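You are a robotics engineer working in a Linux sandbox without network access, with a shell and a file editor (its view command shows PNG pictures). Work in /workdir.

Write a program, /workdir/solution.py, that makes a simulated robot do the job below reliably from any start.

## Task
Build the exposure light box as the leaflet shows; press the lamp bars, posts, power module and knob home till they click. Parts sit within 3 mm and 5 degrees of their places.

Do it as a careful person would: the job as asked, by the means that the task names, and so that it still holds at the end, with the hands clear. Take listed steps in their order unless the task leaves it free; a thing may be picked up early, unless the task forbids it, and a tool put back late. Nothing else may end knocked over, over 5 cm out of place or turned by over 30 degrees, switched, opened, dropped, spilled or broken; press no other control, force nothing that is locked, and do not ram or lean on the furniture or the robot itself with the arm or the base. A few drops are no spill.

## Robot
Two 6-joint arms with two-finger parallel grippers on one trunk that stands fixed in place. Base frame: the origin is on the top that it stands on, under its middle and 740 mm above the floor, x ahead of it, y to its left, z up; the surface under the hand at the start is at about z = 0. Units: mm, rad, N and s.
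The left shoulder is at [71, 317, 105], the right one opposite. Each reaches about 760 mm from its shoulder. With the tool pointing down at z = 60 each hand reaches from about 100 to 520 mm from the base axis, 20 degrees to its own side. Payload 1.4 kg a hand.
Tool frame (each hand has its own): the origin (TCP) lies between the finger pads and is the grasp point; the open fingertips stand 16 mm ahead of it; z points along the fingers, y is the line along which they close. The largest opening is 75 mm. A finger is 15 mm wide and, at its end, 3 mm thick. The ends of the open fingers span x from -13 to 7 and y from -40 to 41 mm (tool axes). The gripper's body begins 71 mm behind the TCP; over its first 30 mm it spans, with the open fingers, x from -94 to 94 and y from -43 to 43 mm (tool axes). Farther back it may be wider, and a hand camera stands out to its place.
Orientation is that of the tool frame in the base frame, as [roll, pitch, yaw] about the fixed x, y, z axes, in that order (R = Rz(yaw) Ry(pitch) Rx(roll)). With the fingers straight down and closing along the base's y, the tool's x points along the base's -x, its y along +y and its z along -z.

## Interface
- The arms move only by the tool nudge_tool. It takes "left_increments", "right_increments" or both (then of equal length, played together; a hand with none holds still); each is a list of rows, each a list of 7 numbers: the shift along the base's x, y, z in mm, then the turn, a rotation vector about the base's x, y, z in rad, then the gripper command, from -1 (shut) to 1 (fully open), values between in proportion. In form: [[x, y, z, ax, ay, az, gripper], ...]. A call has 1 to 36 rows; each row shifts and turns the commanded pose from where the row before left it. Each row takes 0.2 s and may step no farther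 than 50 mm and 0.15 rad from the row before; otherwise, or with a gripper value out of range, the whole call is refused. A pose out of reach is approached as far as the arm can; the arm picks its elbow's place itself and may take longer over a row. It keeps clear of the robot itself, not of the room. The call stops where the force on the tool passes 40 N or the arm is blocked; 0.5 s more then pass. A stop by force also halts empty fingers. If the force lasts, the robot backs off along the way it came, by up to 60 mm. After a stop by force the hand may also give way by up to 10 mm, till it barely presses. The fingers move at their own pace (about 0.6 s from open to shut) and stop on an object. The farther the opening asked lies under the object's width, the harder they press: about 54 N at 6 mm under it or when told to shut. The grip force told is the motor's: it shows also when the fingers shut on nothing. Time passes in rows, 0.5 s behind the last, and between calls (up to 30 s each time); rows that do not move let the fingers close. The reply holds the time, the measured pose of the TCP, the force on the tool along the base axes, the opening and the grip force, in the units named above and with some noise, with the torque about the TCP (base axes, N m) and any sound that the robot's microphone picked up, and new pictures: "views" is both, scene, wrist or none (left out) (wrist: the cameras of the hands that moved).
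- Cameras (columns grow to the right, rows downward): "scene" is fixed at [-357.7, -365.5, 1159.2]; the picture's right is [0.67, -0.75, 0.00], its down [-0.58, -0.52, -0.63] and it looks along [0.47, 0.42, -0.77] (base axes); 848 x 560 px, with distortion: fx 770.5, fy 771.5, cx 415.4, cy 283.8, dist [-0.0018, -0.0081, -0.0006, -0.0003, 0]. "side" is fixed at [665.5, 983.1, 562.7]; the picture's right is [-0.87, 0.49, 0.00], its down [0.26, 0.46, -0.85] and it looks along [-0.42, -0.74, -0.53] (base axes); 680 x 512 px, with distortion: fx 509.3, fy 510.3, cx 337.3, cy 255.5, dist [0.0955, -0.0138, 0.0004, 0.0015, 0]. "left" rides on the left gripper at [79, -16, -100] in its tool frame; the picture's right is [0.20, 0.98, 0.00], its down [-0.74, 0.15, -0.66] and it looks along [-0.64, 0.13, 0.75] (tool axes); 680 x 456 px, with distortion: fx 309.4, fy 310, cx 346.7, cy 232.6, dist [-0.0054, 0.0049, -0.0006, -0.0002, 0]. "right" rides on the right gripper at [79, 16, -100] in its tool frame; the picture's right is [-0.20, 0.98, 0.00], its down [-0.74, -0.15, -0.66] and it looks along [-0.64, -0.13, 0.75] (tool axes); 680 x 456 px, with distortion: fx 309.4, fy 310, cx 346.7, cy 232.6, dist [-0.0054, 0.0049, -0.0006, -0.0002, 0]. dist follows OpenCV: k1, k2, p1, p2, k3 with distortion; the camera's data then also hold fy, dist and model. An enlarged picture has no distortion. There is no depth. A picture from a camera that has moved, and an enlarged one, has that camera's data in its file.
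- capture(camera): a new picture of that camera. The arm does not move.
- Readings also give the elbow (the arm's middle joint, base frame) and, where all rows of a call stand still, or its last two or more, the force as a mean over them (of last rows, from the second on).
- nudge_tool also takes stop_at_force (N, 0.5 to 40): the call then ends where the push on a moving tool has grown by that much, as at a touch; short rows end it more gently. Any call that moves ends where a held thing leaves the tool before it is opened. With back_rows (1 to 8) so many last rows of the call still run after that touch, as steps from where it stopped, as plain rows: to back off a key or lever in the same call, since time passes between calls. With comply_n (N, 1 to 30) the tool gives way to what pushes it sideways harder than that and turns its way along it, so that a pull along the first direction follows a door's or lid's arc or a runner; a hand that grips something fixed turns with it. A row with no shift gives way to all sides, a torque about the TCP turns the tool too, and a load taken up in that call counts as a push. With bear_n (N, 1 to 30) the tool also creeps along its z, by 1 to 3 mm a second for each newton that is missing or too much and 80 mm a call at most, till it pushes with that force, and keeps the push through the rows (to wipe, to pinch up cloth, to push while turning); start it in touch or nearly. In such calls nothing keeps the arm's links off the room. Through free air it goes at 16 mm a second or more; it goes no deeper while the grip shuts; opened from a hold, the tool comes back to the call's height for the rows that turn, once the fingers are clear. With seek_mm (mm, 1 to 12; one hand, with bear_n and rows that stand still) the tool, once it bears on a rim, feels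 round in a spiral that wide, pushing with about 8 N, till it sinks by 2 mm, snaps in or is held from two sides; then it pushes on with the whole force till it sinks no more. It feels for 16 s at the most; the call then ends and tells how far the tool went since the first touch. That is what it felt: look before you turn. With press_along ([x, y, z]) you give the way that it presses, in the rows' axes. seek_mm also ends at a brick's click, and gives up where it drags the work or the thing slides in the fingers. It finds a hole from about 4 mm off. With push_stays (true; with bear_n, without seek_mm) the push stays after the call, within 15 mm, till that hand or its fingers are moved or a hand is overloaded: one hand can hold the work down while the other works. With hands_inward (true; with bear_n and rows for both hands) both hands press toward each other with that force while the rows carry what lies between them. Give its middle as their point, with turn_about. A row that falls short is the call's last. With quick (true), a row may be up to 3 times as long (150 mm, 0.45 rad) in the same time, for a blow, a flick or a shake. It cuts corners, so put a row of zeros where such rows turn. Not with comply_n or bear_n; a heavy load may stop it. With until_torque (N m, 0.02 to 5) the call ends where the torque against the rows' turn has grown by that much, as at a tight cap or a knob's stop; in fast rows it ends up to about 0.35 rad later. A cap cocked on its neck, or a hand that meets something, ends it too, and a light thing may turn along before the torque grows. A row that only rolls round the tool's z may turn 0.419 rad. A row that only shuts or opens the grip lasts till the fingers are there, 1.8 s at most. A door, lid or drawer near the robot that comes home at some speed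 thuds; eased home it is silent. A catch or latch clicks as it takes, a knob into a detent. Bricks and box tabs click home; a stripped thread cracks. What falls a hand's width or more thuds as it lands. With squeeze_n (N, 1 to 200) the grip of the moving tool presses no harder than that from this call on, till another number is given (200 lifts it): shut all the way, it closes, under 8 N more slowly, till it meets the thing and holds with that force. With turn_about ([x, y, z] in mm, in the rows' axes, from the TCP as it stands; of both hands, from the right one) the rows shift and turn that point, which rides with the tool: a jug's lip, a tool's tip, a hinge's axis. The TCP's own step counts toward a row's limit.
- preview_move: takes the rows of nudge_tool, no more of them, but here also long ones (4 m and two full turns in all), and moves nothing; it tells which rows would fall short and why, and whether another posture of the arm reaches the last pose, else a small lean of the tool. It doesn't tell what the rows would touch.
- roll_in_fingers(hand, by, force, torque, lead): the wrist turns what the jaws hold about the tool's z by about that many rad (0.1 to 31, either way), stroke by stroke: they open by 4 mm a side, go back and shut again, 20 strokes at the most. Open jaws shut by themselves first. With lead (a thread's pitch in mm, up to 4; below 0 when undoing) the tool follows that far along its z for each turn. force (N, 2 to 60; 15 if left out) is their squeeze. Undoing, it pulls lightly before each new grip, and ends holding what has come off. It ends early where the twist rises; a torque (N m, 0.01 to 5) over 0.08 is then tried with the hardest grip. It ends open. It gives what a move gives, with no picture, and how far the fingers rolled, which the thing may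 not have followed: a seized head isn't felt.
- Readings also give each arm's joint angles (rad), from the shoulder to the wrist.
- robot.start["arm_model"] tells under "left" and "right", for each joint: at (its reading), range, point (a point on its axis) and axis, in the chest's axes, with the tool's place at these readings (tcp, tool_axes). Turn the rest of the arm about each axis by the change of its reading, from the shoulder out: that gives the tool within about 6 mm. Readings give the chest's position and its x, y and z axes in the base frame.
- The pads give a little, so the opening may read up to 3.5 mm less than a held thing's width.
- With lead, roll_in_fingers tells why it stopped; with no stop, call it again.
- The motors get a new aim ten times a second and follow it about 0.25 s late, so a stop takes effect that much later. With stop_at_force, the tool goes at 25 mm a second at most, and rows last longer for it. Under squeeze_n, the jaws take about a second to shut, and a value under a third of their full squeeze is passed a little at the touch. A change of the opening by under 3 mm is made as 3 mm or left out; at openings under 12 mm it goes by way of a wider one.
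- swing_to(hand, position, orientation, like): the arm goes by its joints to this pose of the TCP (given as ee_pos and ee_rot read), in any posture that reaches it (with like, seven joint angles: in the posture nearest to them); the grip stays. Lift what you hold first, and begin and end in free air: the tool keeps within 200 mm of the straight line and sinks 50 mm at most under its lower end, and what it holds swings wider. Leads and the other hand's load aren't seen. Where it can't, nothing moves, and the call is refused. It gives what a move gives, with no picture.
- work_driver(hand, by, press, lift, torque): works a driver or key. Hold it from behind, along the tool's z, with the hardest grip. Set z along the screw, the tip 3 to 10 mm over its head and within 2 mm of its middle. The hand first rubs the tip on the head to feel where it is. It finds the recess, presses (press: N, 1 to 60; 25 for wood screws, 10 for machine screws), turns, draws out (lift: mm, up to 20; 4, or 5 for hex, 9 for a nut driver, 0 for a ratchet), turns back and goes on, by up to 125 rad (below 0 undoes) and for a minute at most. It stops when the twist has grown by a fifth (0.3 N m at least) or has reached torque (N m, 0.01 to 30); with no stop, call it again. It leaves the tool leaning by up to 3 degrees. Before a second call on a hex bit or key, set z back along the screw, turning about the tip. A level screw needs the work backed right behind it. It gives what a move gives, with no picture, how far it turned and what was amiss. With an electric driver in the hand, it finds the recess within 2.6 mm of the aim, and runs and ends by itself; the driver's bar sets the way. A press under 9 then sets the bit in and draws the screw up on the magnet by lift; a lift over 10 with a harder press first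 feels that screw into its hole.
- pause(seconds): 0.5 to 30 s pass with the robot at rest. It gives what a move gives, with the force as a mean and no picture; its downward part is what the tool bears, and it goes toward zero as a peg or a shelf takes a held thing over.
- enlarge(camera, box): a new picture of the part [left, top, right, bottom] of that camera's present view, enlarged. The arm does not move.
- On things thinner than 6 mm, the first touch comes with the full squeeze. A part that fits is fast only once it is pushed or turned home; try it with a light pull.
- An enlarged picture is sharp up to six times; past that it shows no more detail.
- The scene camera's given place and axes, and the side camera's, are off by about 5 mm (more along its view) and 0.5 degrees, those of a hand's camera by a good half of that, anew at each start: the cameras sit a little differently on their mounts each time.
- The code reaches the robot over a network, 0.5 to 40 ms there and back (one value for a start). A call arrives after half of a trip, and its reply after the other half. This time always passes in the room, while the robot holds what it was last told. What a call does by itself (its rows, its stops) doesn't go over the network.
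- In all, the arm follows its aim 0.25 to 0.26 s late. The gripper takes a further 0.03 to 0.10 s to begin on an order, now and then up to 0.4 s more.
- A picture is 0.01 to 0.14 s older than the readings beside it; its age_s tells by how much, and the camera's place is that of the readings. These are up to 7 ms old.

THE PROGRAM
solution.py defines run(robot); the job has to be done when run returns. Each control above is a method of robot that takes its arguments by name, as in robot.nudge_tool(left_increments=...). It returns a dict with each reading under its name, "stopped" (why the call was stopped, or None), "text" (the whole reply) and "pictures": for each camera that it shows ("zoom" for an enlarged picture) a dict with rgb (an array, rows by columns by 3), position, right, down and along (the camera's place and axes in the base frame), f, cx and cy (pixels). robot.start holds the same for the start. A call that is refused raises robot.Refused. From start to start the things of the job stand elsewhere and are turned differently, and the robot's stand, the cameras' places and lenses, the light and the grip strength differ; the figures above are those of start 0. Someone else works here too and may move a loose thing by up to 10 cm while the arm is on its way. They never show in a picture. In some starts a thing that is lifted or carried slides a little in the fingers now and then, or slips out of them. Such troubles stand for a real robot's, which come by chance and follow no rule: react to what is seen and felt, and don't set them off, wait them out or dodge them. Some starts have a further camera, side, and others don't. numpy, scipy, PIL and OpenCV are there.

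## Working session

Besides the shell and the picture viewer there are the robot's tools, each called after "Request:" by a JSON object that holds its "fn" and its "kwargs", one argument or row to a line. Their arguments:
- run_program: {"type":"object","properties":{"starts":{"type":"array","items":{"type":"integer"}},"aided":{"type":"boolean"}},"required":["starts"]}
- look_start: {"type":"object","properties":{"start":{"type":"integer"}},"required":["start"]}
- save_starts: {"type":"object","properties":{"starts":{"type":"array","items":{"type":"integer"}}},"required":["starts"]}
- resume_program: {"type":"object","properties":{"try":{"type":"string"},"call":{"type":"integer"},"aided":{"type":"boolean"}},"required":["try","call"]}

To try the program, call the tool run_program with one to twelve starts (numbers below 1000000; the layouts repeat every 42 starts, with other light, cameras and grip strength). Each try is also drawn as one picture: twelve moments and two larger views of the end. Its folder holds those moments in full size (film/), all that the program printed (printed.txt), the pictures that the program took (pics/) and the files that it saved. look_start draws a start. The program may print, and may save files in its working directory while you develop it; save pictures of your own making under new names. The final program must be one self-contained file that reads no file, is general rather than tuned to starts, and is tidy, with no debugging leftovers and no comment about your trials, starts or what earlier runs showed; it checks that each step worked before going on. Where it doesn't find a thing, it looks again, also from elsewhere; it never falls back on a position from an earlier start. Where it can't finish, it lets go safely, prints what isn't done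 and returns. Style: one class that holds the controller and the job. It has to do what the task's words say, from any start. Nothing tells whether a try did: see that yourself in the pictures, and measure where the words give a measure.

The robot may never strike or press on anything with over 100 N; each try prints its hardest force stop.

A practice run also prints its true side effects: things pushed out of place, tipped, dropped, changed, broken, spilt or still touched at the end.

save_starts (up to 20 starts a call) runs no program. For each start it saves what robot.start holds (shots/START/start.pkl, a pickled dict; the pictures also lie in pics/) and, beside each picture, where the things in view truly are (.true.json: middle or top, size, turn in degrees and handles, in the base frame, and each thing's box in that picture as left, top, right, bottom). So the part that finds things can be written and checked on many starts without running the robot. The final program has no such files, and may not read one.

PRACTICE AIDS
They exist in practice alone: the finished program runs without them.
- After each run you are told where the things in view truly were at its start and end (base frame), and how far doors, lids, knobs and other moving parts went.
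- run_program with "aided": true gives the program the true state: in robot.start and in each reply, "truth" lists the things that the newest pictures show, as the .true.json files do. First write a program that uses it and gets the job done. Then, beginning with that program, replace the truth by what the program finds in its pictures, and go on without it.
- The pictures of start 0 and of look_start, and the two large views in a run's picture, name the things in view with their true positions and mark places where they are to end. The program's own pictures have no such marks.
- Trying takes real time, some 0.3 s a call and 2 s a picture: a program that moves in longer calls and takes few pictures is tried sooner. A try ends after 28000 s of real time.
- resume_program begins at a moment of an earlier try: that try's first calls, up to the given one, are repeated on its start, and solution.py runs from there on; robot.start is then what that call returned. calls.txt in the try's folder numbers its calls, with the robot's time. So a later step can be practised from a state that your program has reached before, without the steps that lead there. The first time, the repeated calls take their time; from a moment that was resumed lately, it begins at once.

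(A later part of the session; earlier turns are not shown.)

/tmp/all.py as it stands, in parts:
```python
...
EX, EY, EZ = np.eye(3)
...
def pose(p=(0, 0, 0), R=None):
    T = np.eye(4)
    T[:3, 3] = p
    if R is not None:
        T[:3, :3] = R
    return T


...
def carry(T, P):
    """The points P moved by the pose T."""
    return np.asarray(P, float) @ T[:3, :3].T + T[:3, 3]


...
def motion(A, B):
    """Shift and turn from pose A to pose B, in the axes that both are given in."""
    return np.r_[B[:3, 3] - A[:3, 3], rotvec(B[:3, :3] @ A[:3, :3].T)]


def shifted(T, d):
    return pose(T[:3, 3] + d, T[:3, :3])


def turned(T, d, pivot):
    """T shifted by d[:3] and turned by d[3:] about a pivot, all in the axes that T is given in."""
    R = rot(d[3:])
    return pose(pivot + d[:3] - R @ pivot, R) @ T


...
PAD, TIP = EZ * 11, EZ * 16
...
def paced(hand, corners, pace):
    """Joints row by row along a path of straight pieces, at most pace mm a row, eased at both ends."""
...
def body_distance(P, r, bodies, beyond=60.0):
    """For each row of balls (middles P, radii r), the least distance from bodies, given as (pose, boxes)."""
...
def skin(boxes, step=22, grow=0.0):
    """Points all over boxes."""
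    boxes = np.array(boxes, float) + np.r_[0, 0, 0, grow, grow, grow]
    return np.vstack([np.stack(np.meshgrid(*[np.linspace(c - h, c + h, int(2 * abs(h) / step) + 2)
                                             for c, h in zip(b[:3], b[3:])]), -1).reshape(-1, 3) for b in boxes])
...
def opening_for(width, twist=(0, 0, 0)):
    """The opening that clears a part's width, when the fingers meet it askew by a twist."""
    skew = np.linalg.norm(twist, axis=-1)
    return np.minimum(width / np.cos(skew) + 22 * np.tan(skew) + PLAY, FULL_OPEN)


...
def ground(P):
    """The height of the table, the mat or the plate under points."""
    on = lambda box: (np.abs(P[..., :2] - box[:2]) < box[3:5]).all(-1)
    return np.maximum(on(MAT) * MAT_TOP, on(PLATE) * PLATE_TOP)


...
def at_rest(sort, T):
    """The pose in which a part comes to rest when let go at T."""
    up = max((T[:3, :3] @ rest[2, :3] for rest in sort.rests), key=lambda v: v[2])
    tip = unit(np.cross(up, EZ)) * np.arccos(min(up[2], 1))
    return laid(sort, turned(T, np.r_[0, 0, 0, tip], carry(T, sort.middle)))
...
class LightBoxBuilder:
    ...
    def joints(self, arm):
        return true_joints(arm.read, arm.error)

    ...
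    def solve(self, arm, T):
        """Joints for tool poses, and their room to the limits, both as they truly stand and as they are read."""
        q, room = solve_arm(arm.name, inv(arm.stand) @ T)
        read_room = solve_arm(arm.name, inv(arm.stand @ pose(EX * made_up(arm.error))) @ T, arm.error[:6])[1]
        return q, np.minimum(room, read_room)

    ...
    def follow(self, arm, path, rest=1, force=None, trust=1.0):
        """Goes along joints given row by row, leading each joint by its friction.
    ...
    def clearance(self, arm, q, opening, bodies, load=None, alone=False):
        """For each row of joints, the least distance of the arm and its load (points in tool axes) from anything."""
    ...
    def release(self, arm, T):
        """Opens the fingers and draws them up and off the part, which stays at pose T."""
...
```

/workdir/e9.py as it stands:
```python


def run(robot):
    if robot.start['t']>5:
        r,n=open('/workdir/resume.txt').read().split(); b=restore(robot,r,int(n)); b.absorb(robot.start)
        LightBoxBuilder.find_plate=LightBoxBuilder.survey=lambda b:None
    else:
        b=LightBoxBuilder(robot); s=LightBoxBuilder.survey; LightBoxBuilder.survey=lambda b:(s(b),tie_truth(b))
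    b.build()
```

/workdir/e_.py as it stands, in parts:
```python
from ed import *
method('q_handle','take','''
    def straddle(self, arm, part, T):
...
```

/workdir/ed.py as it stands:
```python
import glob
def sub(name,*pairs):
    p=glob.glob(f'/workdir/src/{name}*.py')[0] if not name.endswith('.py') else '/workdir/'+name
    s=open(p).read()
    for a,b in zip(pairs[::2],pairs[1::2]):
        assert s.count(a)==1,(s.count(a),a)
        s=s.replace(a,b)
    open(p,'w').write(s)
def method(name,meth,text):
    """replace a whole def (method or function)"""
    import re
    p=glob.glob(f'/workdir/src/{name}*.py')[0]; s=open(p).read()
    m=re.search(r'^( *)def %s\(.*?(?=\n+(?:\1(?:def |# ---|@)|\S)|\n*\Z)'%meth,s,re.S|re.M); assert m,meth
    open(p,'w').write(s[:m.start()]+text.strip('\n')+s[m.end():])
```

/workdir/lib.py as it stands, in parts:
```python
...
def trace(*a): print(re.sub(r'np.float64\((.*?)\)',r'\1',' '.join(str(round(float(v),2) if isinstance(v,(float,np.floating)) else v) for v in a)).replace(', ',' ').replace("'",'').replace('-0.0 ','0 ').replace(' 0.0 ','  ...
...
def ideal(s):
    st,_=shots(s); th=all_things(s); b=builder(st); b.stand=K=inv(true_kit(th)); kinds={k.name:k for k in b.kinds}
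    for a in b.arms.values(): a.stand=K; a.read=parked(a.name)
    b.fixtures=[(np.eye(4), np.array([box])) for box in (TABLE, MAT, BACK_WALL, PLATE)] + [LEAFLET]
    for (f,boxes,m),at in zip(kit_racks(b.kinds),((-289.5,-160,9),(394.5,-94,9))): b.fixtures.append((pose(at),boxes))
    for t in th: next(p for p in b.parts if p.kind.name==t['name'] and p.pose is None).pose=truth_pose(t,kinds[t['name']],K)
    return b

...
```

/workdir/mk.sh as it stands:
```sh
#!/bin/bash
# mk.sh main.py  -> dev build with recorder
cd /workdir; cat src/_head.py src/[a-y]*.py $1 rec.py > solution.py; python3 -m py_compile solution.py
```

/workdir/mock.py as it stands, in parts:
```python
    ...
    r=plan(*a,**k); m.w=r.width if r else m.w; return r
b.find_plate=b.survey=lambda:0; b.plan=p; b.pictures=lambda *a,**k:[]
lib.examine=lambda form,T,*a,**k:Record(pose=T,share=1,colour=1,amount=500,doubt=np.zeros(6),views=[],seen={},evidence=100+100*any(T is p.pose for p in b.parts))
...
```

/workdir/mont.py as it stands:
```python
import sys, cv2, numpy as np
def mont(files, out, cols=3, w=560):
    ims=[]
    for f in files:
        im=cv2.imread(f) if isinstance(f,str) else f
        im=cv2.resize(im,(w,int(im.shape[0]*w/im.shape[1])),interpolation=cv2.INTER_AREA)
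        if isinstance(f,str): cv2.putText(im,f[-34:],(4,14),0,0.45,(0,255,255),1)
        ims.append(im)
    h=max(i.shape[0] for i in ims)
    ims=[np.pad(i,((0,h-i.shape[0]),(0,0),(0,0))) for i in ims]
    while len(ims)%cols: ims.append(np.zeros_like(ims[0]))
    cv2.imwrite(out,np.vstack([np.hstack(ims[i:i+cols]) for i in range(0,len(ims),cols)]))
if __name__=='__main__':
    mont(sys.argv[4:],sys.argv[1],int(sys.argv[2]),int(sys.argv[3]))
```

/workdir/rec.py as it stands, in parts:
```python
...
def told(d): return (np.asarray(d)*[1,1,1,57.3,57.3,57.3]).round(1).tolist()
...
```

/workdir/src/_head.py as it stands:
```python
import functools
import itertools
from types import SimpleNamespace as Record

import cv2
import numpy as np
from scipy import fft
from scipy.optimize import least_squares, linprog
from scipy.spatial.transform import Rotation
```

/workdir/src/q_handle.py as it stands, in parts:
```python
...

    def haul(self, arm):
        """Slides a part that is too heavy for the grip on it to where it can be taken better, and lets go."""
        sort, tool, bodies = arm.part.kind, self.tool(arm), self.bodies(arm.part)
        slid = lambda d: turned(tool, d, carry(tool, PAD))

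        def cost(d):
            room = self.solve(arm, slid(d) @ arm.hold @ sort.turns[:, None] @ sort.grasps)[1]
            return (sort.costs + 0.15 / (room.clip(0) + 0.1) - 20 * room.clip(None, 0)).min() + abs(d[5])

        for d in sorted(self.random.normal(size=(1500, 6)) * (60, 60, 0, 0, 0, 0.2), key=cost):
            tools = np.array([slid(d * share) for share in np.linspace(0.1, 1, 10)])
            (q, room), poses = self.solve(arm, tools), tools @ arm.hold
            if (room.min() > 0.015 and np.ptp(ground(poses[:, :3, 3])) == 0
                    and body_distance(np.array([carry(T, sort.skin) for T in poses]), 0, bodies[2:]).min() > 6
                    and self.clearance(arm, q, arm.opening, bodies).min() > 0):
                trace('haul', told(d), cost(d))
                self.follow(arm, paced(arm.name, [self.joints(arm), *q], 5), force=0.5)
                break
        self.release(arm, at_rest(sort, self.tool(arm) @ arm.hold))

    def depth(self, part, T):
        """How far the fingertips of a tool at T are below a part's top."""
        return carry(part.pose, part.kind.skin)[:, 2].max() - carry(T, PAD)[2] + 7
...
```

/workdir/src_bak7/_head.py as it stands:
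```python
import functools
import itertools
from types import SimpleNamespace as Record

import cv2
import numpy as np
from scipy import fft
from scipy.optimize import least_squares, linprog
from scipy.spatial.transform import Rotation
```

```bash
cd /workdir && python3 - <<'E'
from ed import *
method('q_handle','haul','''
    def haul(self, arm):
        """Slides a part that is too heavy for the grip on it to where it can be taken better, and lets go."""
        sort, tool, bodies = arm.part.kind, self.tool(arm), self.bodies(arm.part)[2:]
        options = [(np.inf, [self.joints(arm)] * 2)]
        for d in self.random.normal(size=(500, 6)) * (50, 50, 0, 0, 0, 0.2):
            tools = np.array([turned(tool, d * share, carry(tool, PAD)) for share in np.linspace(0, 1, 10)])
            (q, room), poses = self.solve(arm, tools), tools @ arm.hold
            clear = (self.clearance(arm, q, arm.opening, bodies),
                     body_distance(np.array([carry(T, skin(sort.hull, 10)) for T in poses]), 0, bodies))
            level = np.diff([ground(carry(T, sort.sole)).max() for T in poses]).max() <= 0
            if level and room[1:].min() > 0.015 and all(c.min() > min(c[0] - 0.5, 5) for c in clear):
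                next_q, room = self.solve(arm, (poses[-1] @ sort.turns[:, None] @ sort.grasps).reshape(-1, 4, 4))
                cost = np.tile(sort.costs, len(sort.turns)) + 0.15 / (room.clip(0) + 0.1) - 20 * room.clip(None, 0)
                few = np.argsort(cost)[:12]
                clear = self.clearance(arm, next_q[few], opening_for(arm.width), bodies, alone=True)
                options.append(((cost[few] + 3 / clear.clip(0.5)).min() + abs(d[5]), q))
        cost, q = min(options, key=lambda option: option[0])
        trace('haul', told(motion(tool, self.tool(arm, q[-1]))), cost, len(options))
        self.follow(arm, paced(arm.name, q, 5), force=0.5)
        self.release(arm, at_rest(sort, self.tool(arm) @ arm.hold))
''')
sub('mock.py',"b.find_plate=b.survey","b.bear=lambda *a,**k:0\nb.find_plate=b.survey")
E
FROM=6 timeout 200 python3 -u mock.py 11 plan haul MISHAP | cut -c1-260
```

```text
1 plan glass top 14.62 [(left [-350.0 59.0 9.0] 50 1.2 [-0.3 0 0.0]) (left [0.0 0 102.0] 50 13.5 0.0)]
1 plan glass top 14.62 [(left [-350.0 59.0 9.0] 50 1.2 [-0.3 0 0.0]) (left [0.0 0 102.0] 50 13.5 0.0)]
29 haul [  1.59 -34.54   0.     0.    -0.    -0.12] 5.42 77
29 plan glass top 6.24 [(left [-336.0 28.0 9.0] 50 4.9 [0 0 0]) (left [0.0 0 102.0] 50 12.7 0.0)]
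29 plan glass top 6.24 [(left [-336.0 28.0 9.0] 50 4.9 [0 0 0]) (left [0.0 0 102.0] 50 12.7 0.0)]
56 haul [20.28 18.07  0.    0.   -0.   -0.26] 4.05 29
56 plan glass top 5.99 [(left [-287.0 53.0 9.0] 50 4.9 [0 0 0]) (left [0.0 0 102.0] 50 12.7 0.0)]
56 plan glass top 5.99 [(left [-287.0 53.0 9.0] 50 4.9 [0 0 0]) (left [0.0 0 102.0] 50 12.7 0.0)]
83 haul [-0.85 -1.25 -0.   -0.   -0.    0.02] 3.06 25
83 plan glass top 6.19 [(left [-288.0 51.0 9.0] 50 2.6 [0 0 0]) (left [0.0 0 102.0] 50 12.7 0.0)]
84 plan glass top 6.19 [(left [-288.0 51.0 9.0] 50 2.6 [0 0 0]) (left [0.0 0 102.0] 50 12.7 0.0)]
110 haul [ 1.71 -6.56 -0.   -0.   -0.   -0.11] 2.35 18
110 plan glass top 3.19 [(left [-273.0 44.0 9.0] 50 4.9 [0 0 0]) (left [0.0 0 102.0] 50 12.7 0.0)]
110 plan glass top 3.19 [(left [-273.0 44.0 9.0] 50 4.9 [0 0 0]) (left [0.0 0 102.0] 50 12.7 0.0)]
111 plan glass top 0.54 [(left [0.0 0 102.0] 50 12.7 0.0)]
111 plan pressure lid 2.1 [(left [254.0 26.0 9.0] 30 16.9 [0 0 0]) (left [0.0 0 109.0] 30 16.9 0.0)]
112 plan pressure lid 2.1 [(left [254.0 26.0 9.0] 30 16.9 [0 0 0]) (left [0.0 0 109.0] 30 16.9 0.0)]
113 plan pressure lid 0.44 [(left [0.0 0 109.0] 30 16.9 0.0)]
The light box is built.
11 ok 110 calls 193 s; cpu 118 1 detours
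```

```bash
cd /workdir && cat > t48.py <<'E'
import sys,lib,time
from lib import *
s=int(sys.argv[1]); b=ideal(s)
for k in b.kinds[:6]:
    for p,seat in zip([p for p in b.parts if p.kind is k],k.seats): p.pose=p.seat=seat
g=b.kinds[6]; part=next(p for p in b.parts if p.kind is g); arm=b.arms['left']
pads=g.grasps[:,:3]@np.r_[PAD,1]; cen=np.abs(pads[:,:2]).min(1)<1; G=g.grasps[cen]; print(len(G)); bodies=b.bodies(part)
for d in [(0,0,0),(0,-30,0),(0,-55,0),(30,-55,0),(60,-55,0),(100,-55,0),(30,-30,.2),(30,-30,-.2),(30,-20,.4),(30,-20,-.4)]:
    T=turned(part.pose,np.array([d[0],d[1],0,0,0,d[2]]),part.pose[:3,3]); tools=(T@g.turns[:,None]@G).reshape(-1,4,4)
    q,room=b.solve(arm,tools); cl=b.clearance(arm,q,26,bodies,alone=True); i=np.argsort(-np.minimum(room*60,cl))[:3]; j=np.argsort(-room)[:2]
    trace(d,body_distance(carry(T,g.skin)[None],0,bodies[2:]).round(),[(round(room[k],2),round(cl[k]),carry(tools[k],PAD)[:2].round().tolist(),round(np.degrees(np.arccos(-tools[k,2,2])))) for k in [*i,*j]])
E
python3 t48.py 11
```

```text
104
(0 0 0) [21.] [(-0.65 -21 [-244.0 54.0] 50) (-0.66 -20 [-244.0 54.0] 50) (-0.66 -18 [-244.0 54.0] 50) (-0.65 -21 [-244.0 54.0] 50) (-0.66 -20 [-244.0 54.0] 50)]
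(0 -30 0) [21.] [(-0.38 -13 [-244.0 24.0] 50) (-0.38 -13 [-244.0 24.0] 50) (-0.39 -13 [-244.0 24.0] 50) (-0.38 -13 [-244.0 24.0] 50) (-0.38 -13 [-244.0 24.0] 50)]
(0 -55 0) [4.] [(-0.18 -7 [-354.0 -76.0] 50) (-0.17 -11 [-244.0 -1.0] 50) (-0.18 -10 [-244.0 -1.0] 50) (-0.17 -11 [-244.0 -1.0] 50) (-0.18 -7 [-354.0 -76.0] 50)]
(30 -55 0) [5.] [(0.15 3 [-324.0 -76.0] 50) (0.16 3 [-324.0 -76.0] 50) (0.16 3 [-324.0 -76.0] 50) (0.21 -12 [-214.0 -1.0] 50) (0.21 -11 [-214.0 -1.0] 50)]
(60 -55 0) [7.] [(0.56 8 [-184.0 -1.0] 50) (0.46 7 [-294.0 -76.0] 50) (0.12 7 [-184.0 -1.0] 40) (0.57 5 [-184.0 -1.0] 50) (0.56 6 [-184.0 -1.0] 50)]
(100 -55 0) [9.] [(0.06 -1 [-144.0 -1.0] 30) (0.07 -3 [-144.0 -1.0] 30) (0.08 -4 [-144.0 -1.0] 30) (0.91 -10 [-144.0 -1.0] 50) (0.91 -10 [-144.0 -1.0] 50)]
(30 -30 0.2) [7.] [(0.14 7 [-215.0 45.0] 50) (0.14 6 [-215.0 45.0] 50) (0.15 5 [-215.0 45.0] 50) (0.15 5 [-215.0 45.0] 50) (0.14 6 [-215.0 45.0] 50)]
(30 -30 -0.2) [9.] [(-0.05 4 [-340.0 -49.0] 50) (-0.06 6 [-340.0 -49.0] 50) (-0.06 7 [-340.0 -49.0] 50) (-0.05 4 [-340.0 -49.0] 50) (-0.06 6 [-340.0 -49.0] 50)]
(30 -20 0.4) [17.] [(0.01 5 [-221.0 75.0] 50) (0.01 6 [-221.0 75.0] 50) (0.0 8 [-221.0 75.0] 50) (0.01 5 [-221.0 75.0] 50) (0.01 6 [-221.0 75.0] 50)]
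(30 -20 -0.4) [9.] [(-0.24 -1 [-355.0 -34.0] 50) (-0.25 0 [-355.0 -34.0] 50) (-0.25 0 [-355.0 -34.0] 50) (-0.24 -1 [-355.0 -34.0] 50) (-0.25 0 [-355.0 -34.0] 50)]
```

View /workdir/shots/11/pics/000_scene.png

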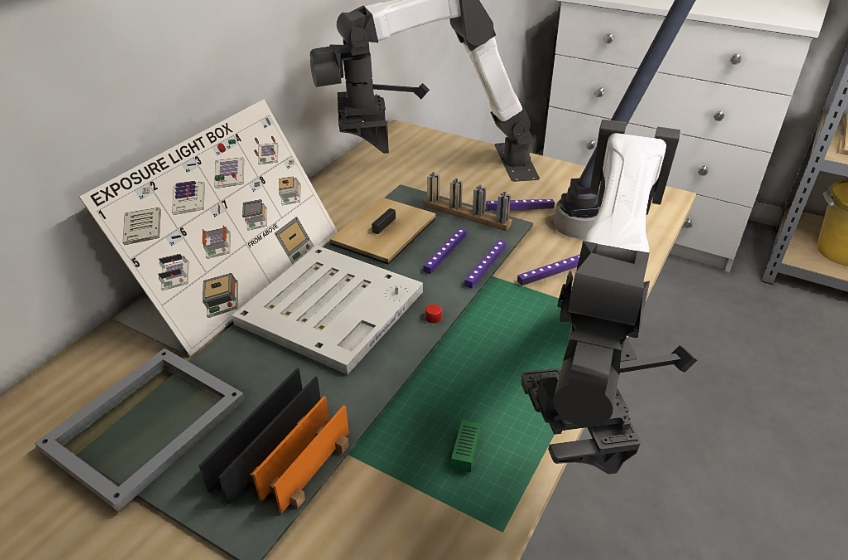

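```bash
cd /workdir && python3 - <<'E'
from ed import *
method('q_handle','haul','''
    def haul(self, arm):
        """Slides a part that is too heavy for the grip on it to where it can be taken better, and lets go."""
        sort, tool, bodies = arm.part.kind, self.tool(arm), self.bodies(arm.part)[2:]
        slide = lambda d: np.array([turned(tool, d * share, carry(tool, PAD)) for share in np.linspace(0, 1, 10)])
        outline, grasps = skin(sort.hull, 12), (sort.turns[:, None] @ sort.grasps).reshape(-1, 4, 4)

        def cost(d):
            (q, room), poses = self.solve(arm, slide(d)), slide(d) @ arm.hold
            P = np.array([carry(T, outline) for T in poses])
            clear = self.clearance(arm, q, arm.opening, bodies), body_distance(P, 0, bodies, 5.0)
            if (room[1:].min() < 0.015 or np.diff(ground(P).max(1)).max() > 0
                    or any(c.min() < min(c[0], 5) - 0.5 for c in clear)):
                return np.inf
            q, room = self.solve(arm, poses[-1] @ grasps)
            costs = np.tile(sort.costs, len(sort.turns)) + 0.15 / (room.clip(0) + 0.1) - 20 * room.clip(None, 0)
            few = np.argsort(costs)[:12]
            clear = self.clearance(arm, q[few], opening_for(arm.width), bodies, alone=True)
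            return (costs[few] + 3 / clear.clip(0.5)).min() + abs(d[5])

        best = np.inf, np.zeros(6)
        for scale in np.geomspace(1.3, 0.2, 400):
            d = best[1] + scale * self.random.normal(size=6) * (50, 50, 0, 0, 0, 0.25)
            best = min(best, (cost(d), d), key=lambda option: option[0])
        trace('haul', told(best[1]), best[0])
        self.follow(arm, paced(arm.name, self.solve(arm, slide(best[1]))[0], 5), force=0.5)
        self.release(arm, at_rest(sort, self.tool(arm) @ arm.hold))
''')
E
FROM=6 timeout 200 python3 -u mock.py 11 plan haul MISHAP | cut -c1-260 & (timeout 400 python3 mock.py 2 plan haul MISHAP | grep -v "^[0-9]* plan [cpstgl][oihal][rwmoan]" | cut -c1-300) ; wait
```

```text
47 plan pressure lid 2.04 [(right [255.0 26.0 9.0] 30 16.9 [0 0 0]) (right [0.0 0 109.0] 30 16.9 0.0)]
47 plan pressure lid 2.04 [(right [255.0 26.0 9.0] 30 16.9 [0 0 0]) (right [0.0 0 109.0] 30 16.9 0.0)]
48 plan pressure lid 0.37 [(right [0.0 0 109.0] 30 16.9 0.0)]
The light box is built.
2 ok 447 calls 765 s; cpu 48 3 detours
1 plan glass top 14.62 [(left [-350.0 59.0 9.0] 50 1.2 [-0.3 0 0.0]) (left [0.0 0 102.0] 50 13.5 0.0)]
2 plan glass top 14.62 [(left [-350.0 59.0 9.0] 50 1.2 [-0.3 0 0.0]) (left [0.0 0 102.0] 50 13.5 0.0)]
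22 haul [ 18.14 -47.67   0.     0.     0.    -0.1 ] 2.84
22 plan glass top 5.99 [(left [-321.0 13.0 9.0] 50 4.9 [0 0 0]) (left [0.0 0 102.0] 50 12.7 0.0)]
22 plan glass top 5.99 [(left [-321.0 13.0 9.0] 50 4.9 [0 0 0]) (left [0.0 0 102.0] 50 12.7 0.0)]
42 haul [-1.1  -0.72  0.    0.    0.    0.02] 2.77
42 plan glass top 6.0 [(left [-322.0 12.0 9.0] 50 4.9 [0 0 0]) (left [0.0 0 102.0] 50 12.7 0.0)]
43 plan glass top 6.0 [(left [-322.0 12.0 9.0] 50 4.9 [0 0 0]) (left [0.0 0 102.0] 50 12.7 0.0)]
63 haul [-2.38  2.87  0.    0.    0.   -0.04] 2.62
63 plan glass top 5.98 [(left [-318.0 15.0 9.0] 50 4.9 [0 0 0]) (left [0.0 0 102.0] 50 12.7 0.0)]
63 plan glass top 5.98 [(left [-318.0 15.0 9.0] 50 4.9 [0 0 0]) (left [0.0 0 102.0] 50 12.7 0.0)]
82 haul [ 0.98 10.7   0.    0.    0.   -0.12] 2.55
82 plan glass top 3.53 [(left [-305.0 27.0 9.0] 50 4.9 [0 0 0]) (left [0.0 0 102.0] 50 12.7 0.0)]
82 plan glass top 3.53 [(left [-305.0 27.0 9.0] 50 4.9 [0 0 0]) (left [0.0 0 102.0] 50 12.7 0.0)]
83 plan glass top 0.54 [(left [0.0 0 102.0] 50 12.7 0.0)]
83 plan pressure lid 2.1 [(left [254.0 26.0 9.0] 30 16.9 [0 0 0]) (left [0.0 0 109.0] 30 16.9 0.0)]
84 plan pressure lid 2.1 [(left [254.0 26.0 9.0] 30 16.9 [0 0 0]) (left [0.0 0 109.0] 30 16.9 0.0)]
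84 plan pressure lid 0.44 [(left [0.0 0 109.0] 30 16.9 0.0)]
The light box is built.
11 ok 109 calls 183 s; cpu 84 0 detours
```

```bash
cd /workdir && python3 - <<'E'
from ed import *
sub('q_handle',"""            q, room = self.solve(arm, poses[-1] @ grasps)
""","""            q, room = self.solve(arm, poses[-1] @ grasps)
            room = np.minimum(room, self.solve(arm, shifted(poses[-1], EZ * 25) @ grasps)[1]) - 0.05
""")
E
FROM=6 timeout 200 python3 -u mock.py 11 plan haul MISHAP | cut -c1-260 & (timeout 400 python3 mock.py 2 plan haul MISHAP | grep -E "bar|MISH|ok" | cut -c1-300) ; wait
```

```text
1 plan glass top 14.62 [(left [-350.0 59.0 9.0] 50 1.2 [-0.3 0 0.0]) (left [0.0 0 102.0] 50 13.5 0.0)]
2 plan glass top 14.62 [(left [-350.0 59.0 9.0] 50 1.2 [-0.3 0 0.0]) (left [0.0 0 102.0] 50 13.5 0.0)]
22 haul [ 22.22 -50.46   0.     0.     0.    -0.03] 5.16
22 plan glass top 6.28 [(left [-323.0 9.0 9.0] 50 2.2 [0 0 0]) (left [0.0 0 102.0] 50 12.7 0.0)]
22 plan glass top 6.28 [(left [-323.0 9.0 9.0] 50 2.2 [0 0 0]) (left [0.0 0 102.0] 50 12.7 0.0)]
39 haul [ 2.55 26.52  0.    0.    0.   -0.42] 3.92
40 plan glass top 3.35 [(left [-281.0 41.0 9.0] 50 4.9 [0 0 0]) (left [0.0 0 102.0] 50 12.7 0.0)]
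40 plan glass top 3.35 [(left [-281.0 41.0 9.0] 50 4.9 [0 0 0]) (left [0.0 0 102.0] 50 12.7 0.0)]
40 plan glass top 0.54 [(left [0.0 0 102.0] 50 12.7 0.0)]
41 plan pressure lid 2.1 [(left [254.0 26.0 9.0] 30 16.9 [0 0 0]) (left [0.0 0 109.0] 30 16.9 0.0)]
41 plan pressure lid 2.1 [(left [254.0 26.0 9.0] 30 16.9 [0 0 0]) (left [0.0 0 109.0] 30 16.9 0.0)]
41 plan pressure lid 0.44 [(left [0.0 0 109.0] 30 16.9 0.0)]
The light box is built.
11 ok 84 calls 152 s; cpu 42 1 detours
1 plan lamp bar 2.48 [(right [272.0 -243.0 8.0] 6 9.1 [0 0 0]) (right [0.0 54.0 33.0] 10 3.2 0.0)]
2 plan lamp bar 2.48 [(right [272.0 -243.0 8.0] 6 9.1 [0 0 0]) (right [0.0 54.0 33.0] 10 3.2 0.0)]
2 plan lamp bar 1.16 [(right [0.0 54.0 33.0] 10 3.2 0.0)]
3 plan lamp bar 2.18 [(right [250.0 -121.0 9.0] 0 7.8 [0 0 0]) (right [0.0 18.0 33.0] 0 2.8 0.0)]
4 plan lamp bar 2.18 [(right [250.0 -121.0 9.0] 0 7.8 [0 0 0]) (right [0.0 18.0 33.0] 0 2.8 0.0)]
5 plan lamp bar 0.93 [(right [0.0 18.0 33.0] 0 2.8 0.0)]
6 plan lamp bar 2.11 [(right [249.0 -77.0 9.0] 0 7.8 [0 0 0]) (right [0.0 -18.0 33.0] 0 2.8 0.0)]
7 plan lamp bar 2.11 [(right [249.0 -77.0 9.0] 0 7.8 [0 0 0]) (right [0.0 -18.0 33.0] 0 2.8 0.0)]
8 plan lamp bar 0.81 [(right [0.0 -18.0 33.0] 0 2.8 0.0)]
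11 plan lamp bar 17.57 [(right [465.0 -14.0 8.0] 10 5.3 [0.1 0 0.0]) (right [423.0 -361.0 6.0] 59 0.3 7) (right [423.0 -361.0 0.0] 0 7.8 np.int64(4)) (right [0.0 -54.0 33.0] 0 2.8 0.0)]
15 plan lamp bar 17.58 [(right [465.0 -14.0 8.0] 10 5.3 [0.1 0 0.0]) (right [364.0 -323.0 6.0] 59 0.3 7) (right [364.0 -323.0 0.0] 0 7.8 np.int64(4)) (right [0.0 -54.0 33.0] 0 2.8 0.0)]
18 plan lamp bar 11.3 [(right [285.0 -304.0 6.0] 59 0.3 7) (right [285.0 -304.0 0.0] 0 7.8 np.int64(4)) (right [0.0 -54.0 33.0] 0 2.8 0.0)]
19 plan lamp bar 1.95 [(right [287.0 -300.0 0.0] 0 7.8 [0 0 0]) (right [0.0 -54.0 33.0] 0 2.8 0.0)]
20 plan lamp bar 1.95 [(right [287.0 -300.0 0.0] 0 7.8 [0 0 0]) (right [0.0 -54.0 33.0] 0 2.8 0.0)]
20 plan lamp bar 0.76 [(right [0.0 -54.0 33.0] 0 2.8 0.0)]
2 ok 447 calls 765 s; cpu 44 3 detours
```

```bash
cd /workdir && ./mk.sh e9.py
```

```text
(no output)
```

Request:
{"fn": "run_program", "kwargs": {
  "starts": [53,44,70,64,59,46],
  "aided": true
}}

```text
start 53: the program ran to its end; ended at 1408 s after 1098 calls; force stops 0; side effects: none; picture: runs/025_start53/film.png
truly, at the start (base frame, mm): short wall middle [550.0, 560.0, 41.0], turned -127.0 degrees; short wall middle [577.0, 539.0, 41.0], turned -127.0 degrees; long wall middle [604.0, 519.0, 41.0], turned -127.0 degrees; long wall middle [631.0, 498.0, 41.0], turned -127.0 degrees; glass top middle [801.0, 444.0, 17.0], turned 50.0 degrees; pressure lid middle [409.0, -17.0, 28.0], turned -127.0 degrees; lamp bar middle [225.0, 129.0, 17.0], turned -127.0 degrees; lamp bar middle [106.0, -78.0, 13.0], turned 1.0 degrees; lamp bar middle [295.0, 76.0, 17.0], turned -127.0 degrees; lamp bar middle [100.0, 153.0, 8.0], turned 20.0 degrees; corner post middle [163.0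, -6.0, 52.0], turned -127.0 degrees; corner post middle [207.0, -40.0, 52.0], turned -127.0 degrees; corner post middle [250.0, -73.0, 52.0], turned -127.0 degrees; corner post middle [294.0, -106.0, 52.0], turned -127.0 degrees; power module middle [339.0, 545.0, 12.0], turned 68.0 degrees; timer knob middle [346.0, 263.0, 19.0], turned -127.0 degrees
truly, at the end (base frame, mm): short wall middle [607.0, 285.0, 63.0], turned 143.0 degrees; short wall middle [481.0, 117.0, 63.0], turned 143.0 degrees; long wall middle [608.0, 152.0, 63.0], turned -127.0 degrees; long wall middle [480.0, 250.0, 63.0], turned -127.0 degrees; glass top middle [544.0, 201.0, 101.0], turned 53.0 degrees; pressure lid middle [543.0, 202.0, 118.0], turned -127.0 degrees; lamp bar middle [586.0, 168.0, 36.0], turned 52.0 degrees; lamp bar middle [500.0, 234.0, 36.0], turned 53.0 degrees; lamp bar middle [558.0, 190.0, 36.0], turned 53.0 degrees; lamp bar middle [529.0, 212.0, 36.0], turned -127.0 degrees; corner post middle [671.0, 236.0, 62.0], turned -39.0 degrees; corner post middle [543.0, 69.0, 62.0], turned -128.0 degrees; corner post middle [543.0, 333.0, 62.0], turned -128.0 degrees; corner post middle [416.0, 166.0, 62.0], turned -128.0 degrees; power module middle [481.0, 317.0, 38.0], turned 53.0 degrees; timer knob middle [405.0, 218.0, 44.0], turned -131.0 degrees
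The light box is built.

start 44: the program ran to its end; ended at 1366 s after 918 calls; force stops 0; side effects: none; picture: runs/025_start44/film.png
truly, at the start (base frame, mm): short wall middle [225.0, 90.0, 41.0], turned -83.0 degrees; short wall middle [259.0, 94.0, 41.0], turned -83.0 degrees; long wall middle [293.0, 99.0, 41.0], turned -83.0 degrees; long wall middle [326.0, 103.0, 41.0], turned -83.0 degrees; glass top middle [443.0, 118.0, 17.0], turned -83.0 degrees; pressure lid middle [530.0, -420.0, 28.0], turned -83.0 degrees; lamp bar middle [520.0, -641.0, 8.0], turned 21.0 degrees; lamp bar middle [265.0, -471.0, 16.0], turned 16.0 degrees; lamp bar middle [384.0, -434.0, 17.0], turned -83.0 degrees; lamp bar middle [427.0, -428.0, 17.0], turned -83.0 degrees; corner post middle [347.0, -585.0, 52.0], turned -83.0 degrees; corner post middle [402.0, -578.0, 52.0], turned -83.0 degrees; corner post middle [456.0, -571.0, 52.0], turned -83.0 degrees; corner post middle [511.0, -564.0, 52.0], turned -83.0 degrees; power module middle [69.0, -103.0, 12.0], turned 38.0 degrees; timer knob middle [175.0, 13.0, 10.0], turned -153.0 degrees
truly, at the end (base frame, mm): short wall middle [225.0, 90.0, 41.0], turned -83.0 degrees; short wall middle [259.0, 95.0, 41.0], turned -83.0 degrees; long wall middle [293.0, 99.0, 41.0], turned -83.0 degrees; long wall middle [326.0, 103.0, 41.0], turned -83.0 degrees; glass top middle [443.0, 118.0, 17.0], turned -83.0 degrees; pressure lid middle [536.0, -390.0, 28.0], turned -84.0 degrees; lamp bar middle [332.0, -454.0, 17.0], turned 92.0 degrees; lamp bar middle [526.0, -163.0, 36.0], turned -83.0 degrees; lamp bar middle [490.0, -168.0, 36.0], turned -83.0 degrees; lamp bar middle [455.0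, -173.0, 36.0], turned -83.0 degrees; corner post middle [347.0, -585.0, 52.0], turned -83.0 degrees; corner post middle [402.0, -578.0, 52.0], turned -83.0 degrees; corner post middle [456.0, -571.0, 52.0], turned -83.0 degrees; corner post middle [511.0, -564.0, 52.0], turned -83.0 degrees; power module middle [69.0, -103.0, 12.0], turned 38.0 degrees; timer knob middle [175.0, 13.0, 10.0], turned -153.0 degrees
Mishap: a lamp bar gets no nearer to its place
Mishap: a lamp bar gets no nearer to its place
Mishap: a lamp bar gets no nearer to its place
Mishap: a lamp bar gets no nearer to its place
Mishap: the lamp bar is not made out in the fingers
Mishap: the lamp bar is not made out in the fingers
Not fitted: lamp bar, power module, timer knob, corner post, corner post, corner post, corner post, long wall, long wall, short wall, short wall, glass top, pressure lid

start 70: the program ran to its end; ended at 660 s after 400 calls; force stops 0; side effects: none; picture: runs/025_start70/film.png
truly, at the start (base frame, mm): short wall middle [252.0, 664.0, 41.0], turned -94.0 degrees; short wall middle [286.0, 662.0, 41.0], turned -94.0 degrees; long wall middle [320.0, 660.0, 41.0], turned -94.0 degrees; long wall middle [354.0, 657.0, 41.0], turned -94.0 degrees; glass top middle [472.0, 650.0, 17.0], turned -94.0 degrees; pressure lid middle [456.0, 105.0, 28.0], turned -94.0 degrees; lamp bar middle [354.0, -111.0, 14.0], turned -48.0 degrees; lamp bar middle [208.0, -88.0, 8.0], turned 6.0 degrees; lamp bar middle [91.0, 130.0, 8.0], turned 64.0 degrees; lamp bar middle [353.0, 116.0, 17.0], turned -94.0 degrees; corner post middle [245.0, -22.0, 52.0], turned -94.0 degrees; corner post middle [300.0, -26.0, 52.0], turned -94.0 degrees; corner post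 middle [355.0, -29.0, 52.0], turned -94.0 degrees; corner post middle [410.0, -32.0, 52.0], turned -94.0 degrees; power module middle [119.0, 583.0, 12.0], turned 166.0 degrees; timer knob middle [171.0, 160.0, 10.0], turned -99.0 degrees
truly, at the end (base frame, mm): short wall middle [252.0, 664.0, 41.0], turned -94.0 degrees; short wall middle [286.0, 662.0, 41.0], turned -94.0 degrees; long wall middle [320.0, 660.0, 41.0], turned -94.0 degrees; long wall middle [354.0, 657.0, 41.0], turned -94.0 degrees; glass top middle [472.0, 650.0, 17.0], turned -94.0 degrees; pressure lid middle [456.0, 105.0, 28.0], turned -94.0 degrees; lamp bar middle [428.0, 362.0, 36.0], turned 86.0 degrees; lamp bar middle [52.0, 51.0, 8.0], turned -58.0 degrees; lamp bar middle [500.0, 358.0, 36.0], turned -94.0 degrees; lamp bar middle [464.0, 360.0, 36.0], turned -94.0 degrees; corner post middle [245.0, -22.0, 52.0], turned -94.0 degrees; corner post middle [300.0, -26.0, 52.0], turned -94.0 degrees; corner post middle [355.0, -29.0, 52.0], turned -94.0 degrees; corner post middle [410.0, -32.0, 52.0], turned -94.0 degrees; power module middle [119.0, 583.0, 12.0], turned 166.0 degrees; timer knob middle [171.0, 160.0, 10.0], turned -99.0 degrees
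Mishap: the lamp bar does not go into its seat
Mishap: the left arm was stopped: row 1 (row 1: the arm would meet the robot's body; short by 7.0 mm and 0.017 rad)
Mishap: the left arm was stopped: row 1 (row 1: the arm would meet the robot's body; short by 7.0 mm and 0.017 rad)
Mishap: the left arm was stopped: row 1 (row 1: the arm would meet the robot's body; short by 7.0 mm and 0.017 rad)
Mishap: the left arm was stopped: row 1 (row 1: the arm would meet the robot's body; short by 8.0 mm and 0.035 rad)
Mishap: the left arm was stopped: row 1 (row 1: the arm would meet the robot's body; short by 8.0 mm and 0.017 rad)
Mishap: the left arm was stopped: row 1 (row 1: the arm would meet the robot's body; short by 6.0 mm and 0.017 rad)
Not fitted: lamp bar, power module, timer knob, corner post, corner post, corner post, corner post, long wall, long wall, short wall, short wall, glass top, pressure lid

start 64: the program ran to its end; ended at 1291 s after 996 calls; force stops 0; side effects: none; picture: runs/025_start64/film.png
truly, at the start (base frame, mm): short wall middle [301.0, 607.0, 41.0], turned -99.0 degrees; short wall middle [334.0, 602.0, 41.0], turned -99.0 degrees; long wall middle [368.0, 596.0, 41.0], turned -99.0 degrees; long wall middle [402.0, 591.0, 41.0], turned -99.0 degrees; glass top middle [518.0, 572.0, 17.0], turned -99.0 degrees; pressure lid middle [448.0, 31.0, 28.0], turned -99.0 degrees; lamp bar middle [179.0, -17.0, 16.0], turned -112.0 degrees; lamp bar middle [260.0, 67.0, 17.0], turned -99.0 degrees; lamp bar middle [304.0, 60.0, 17.0], turned -99.0 degrees; lamp bar middle [347.0, 53.0, 17.0], turned -99.0 degrees; corner post middle [226.0, -75.0, 52.0], turned -99.0 degrees; corner post middle [280.0, -83.0, 52.0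], turned -99.0 degrees; corner post middle [334.0, -92.0, 52.0], turned -99.0 degrees; corner post middle [389.0, -101.0, 52.0], turned -99.0 degrees; power module middle [107.0, 129.0, 12.0], turned -22.0 degrees; timer knob middle [260.0, 249.0, 19.0], turned -99.0 degrees
truly, at the end (base frame, mm): short wall middle [480.0, 391.0, 63.0], turned 171.0 degrees; short wall middle [447.0, 184.0, 63.0], turned 171.0 degrees; long wall middle [543.0, 275.0, 63.0], turned -99.0 degrees; long wall middle [385.0, 301.0, 63.0], turned -99.0 degrees; glass top middle [464.0, 287.0, 101.0], turned -99.0 degrees; pressure lid middle [465.0, 288.0, 118.0], turned -100.0 degrees; lamp bar middle [411.0, 296.0, 36.0], turned 81.0 degrees; lamp bar middle [517.0, 278.0, 36.0], turned 81.0 degrees; lamp bar middle [482.0, 284.0, 36.0], turned -99.0 degrees; lamp bar middle [446.0, 290.0, 36.0], turned -99.0 degrees; corner post middle [560.0, 378.0, 62.0], turned -10.0 degrees; corner post middle [526.0, 171.0, 62.0], turned -10.0 degrees; corner post middle [402.0, 403.0, 62.0], turned -10.0 degrees; corner post middle [368.0, 196.0, 62.0], turned -99.0 degrees; power module middle [354.0, 361.0, 38.0], turned 81.0 degrees; timer knob middle [334.0, 237.0, 44.0], turned -118.0 degrees
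The light box is built.

start 59: the program ran to its end; ended at 1254 s after 1043 calls; force stops 0; side effects: none; picture: runs/025_start59/film.png
truly, at the start (base frame, mm): short wall middle [279.0, 663.0, 41.0], turned -96.0 degrees; short wall middle [313.0, 659.0, 41.0], turned -96.0 degrees; long wall middle [347.0, 656.0, 41.0], turned -96.0 degrees; long wall middle [380.0, 653.0, 41.0], turned -96.0 degrees; glass top middle [553.0, 701.0, 17.0], turned -23.0 degrees; pressure lid middle [461.0, 97.0, 28.0], turned -96.0 degrees; lamp bar middle [151.0, 133.0, 13.0], turned 161.0 degrees; lamp bar middle [271.0, 121.0, 17.0], turned -96.0 degrees; lamp bar middle [419.0, -135.0, 13.0], turned 38.0 degrees; lamp bar middle [104.0, -20.0, 8.0], turned -96.0 degrees; corner post middle [246.0, -22.0, 52.0], turned -96.0 degrees; corner post middle [301.0, -28.0, 52.0], turned -96.0 degrees; corner post middle [355.0, -33.0, 52.0], turned -96.0 degrees; corner post middle [410.0, -39.0, 52.0], turned -96.0 degrees; power module middle [273.0, 427.0, 21.0], turned -96.0 degrees; timer knob middle [155.0, 233.0, 10.0], turned -10.0 degrees
truly, at the end (base frame, mm): short wall middle [471.0, 458.0, 63.0], turned 174.0 degrees; short wall middle [452.0, 249.0, 63.0], turned 174.0 degrees; long wall middle [541.0, 346.0, 63.0], turned -96.0 degrees; long wall middle [381.0, 362.0, 63.0], turned -96.0 degrees; glass top middle [462.0, 353.0, 101.0], turned -96.0 degrees; pressure lid middle [462.0, 354.0, 118.0], turned 84.0 degrees; lamp bar middle [515.0, 348.0, 36.0], turned 84.0 degrees; lamp bar middle [479.0, 352.0, 36.0], turned -95.0 degrees; lamp bar middle [408.0, 359.0, 36.0], turned -96.0 degrees; lamp bar middle [443.0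, 355.0, 36.0], turned -96.0 degrees; corner post middle [551.0, 450.0, 62.0], turned -6.0 degrees; corner post middle [531.0, 241.0, 62.0], turned -6.0 degrees; corner post middle [392.0, 466.0, 62.0], turned -96.0 degrees; corner post middle [371.0, 257.0, 62.0], turned -96.0 degrees; power module middle [347.0, 420.0, 38.0], turned -96.0 degrees; timer knob middle [335.0, 295.0, 44.0], turned -126.0 degrees
Mishap: the left arm was stopped: stopped in row 4 (left hand): the held thing left the tool; the commanded pose is now the measured one
The light box is built.

start 46: the program ran to its end; ended at 1707 s after 1193 calls; force stops 0; side effects: none; picture: runs/025_start46/film.png
truly, at the start (base frame, mm): short wall middle [159.0, 38.0, 41.0], turned -84.0 degrees; short wall middle [193.0, 41.0, 41.0], turned -84.0 degrees; long wall middle [227.0, 45.0, 41.0], turned -84.0 degrees; long wall middle [261.0, 48.0, 41.0], turned -84.0 degrees; glass top middle [378.0, 60.0, 17.0], turned -84.0 degrees; pressure lid middle [449.0, -481.0, 28.0], turned -84.0 degrees; lamp bar middle [184.0, -594.0, 14.0], turned -109.0 degrees; lamp bar middle [258.0, -495.0, 17.0], turned -84.0 degrees; lamp bar middle [325.0, -705.0, 14.0], turned -25.0 degrees; lamp bar middle [346.0, -486.0, 17.0], turned -84.0 degrees; corner post middle [261.0, -640.0, 52.0], turned -84.0 degrees; corner post middle [316.0, -635.0, 52.0], turned -84.0 degrees; corner post middle [370.0, -630.0, 52.0], turned -84.0 degrees; corner post middle [425.0, -624.0, 52.0], turned -84.0 degrees; power module middle [74.0, -475.0, 12.0], turned 165.0 degrees; timer knob middle [39.0, -145.0, 10.0], turned 100.0 degrees
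truly, at the end (base frame, mm): short wall middle [159.0, 38.0, 41.0], turned -84.0 degrees; short wall middle [193.0, 41.0, 41.0], turned -84.0 degrees; long wall middle [227.0, 45.0, 41.0], turned -84.0 degrees; long wall middle [261.0, 48.0, 41.0], turned -84.0 degrees; glass top middle [378.0, 60.0, 17.0], turned -84.0 degrees; pressure lid middle [449.0, -481.0, 28.0], turned -84.0 degrees; lamp bar middle [381.0, -231.0, 36.0], turned -85.0 degrees; lamp bar middle [453.0, -224.0, 36.0], turned 95.0 degrees; lamp bar middle [345.0, -235.0, 36.0], turned -85.0 degrees; lamp bar middle [417.0, -228.0, 36.0], turned 95.0 degrees; corner post middle [261.0, -640.0, 52.0], turned -84.0 degrees; corner post middle [316.0, -635.0, 52.0], turned -84.0 degrees; corner post middle [371.0, -629.0, 52.0], turned -84.0 degrees; corner post middle [425.0, -624.0, 52.0], turned -84.0 degrees; power module middle [86.0, -730.0, 14.0], turned 144.0 degrees; timer knob middle [39.0, -145.0, 10.0], turned 100.0 degrees
Mishap: the right arm was stopped: stopped in row 5 (right hand): the held thing left the tool; the commanded pose is now the measured one
Mishap: the lamp bar does not go into its seat
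Mishap: the lamp bar does not go into its seat
Mishap: the lamp bar does not go into its seat
Mishap: the right arm was stopped: stopped in row 8 (right hand): the held thing left the tool; the commanded pose is now the measured one
Mishap: a power module gets no nearer to its place
Mishap: a power module gets no nearer to its place
Mishap: the right arm was stopped: stopped in row 4 (right hand): the held thing left the tool; the commanded pose is now the measured one
Mishap: the right arm was stopped: stopped in row 6 (right hand): the held thing left the tool; the commanded pose is now the measured one
Mishap: a power module gets no nearer to its place
Not fitted: power module, timer knob, corner post, corner post, corner post, corner post, long wall, long wall, short wall, short wall, glass top, pressure lid
```

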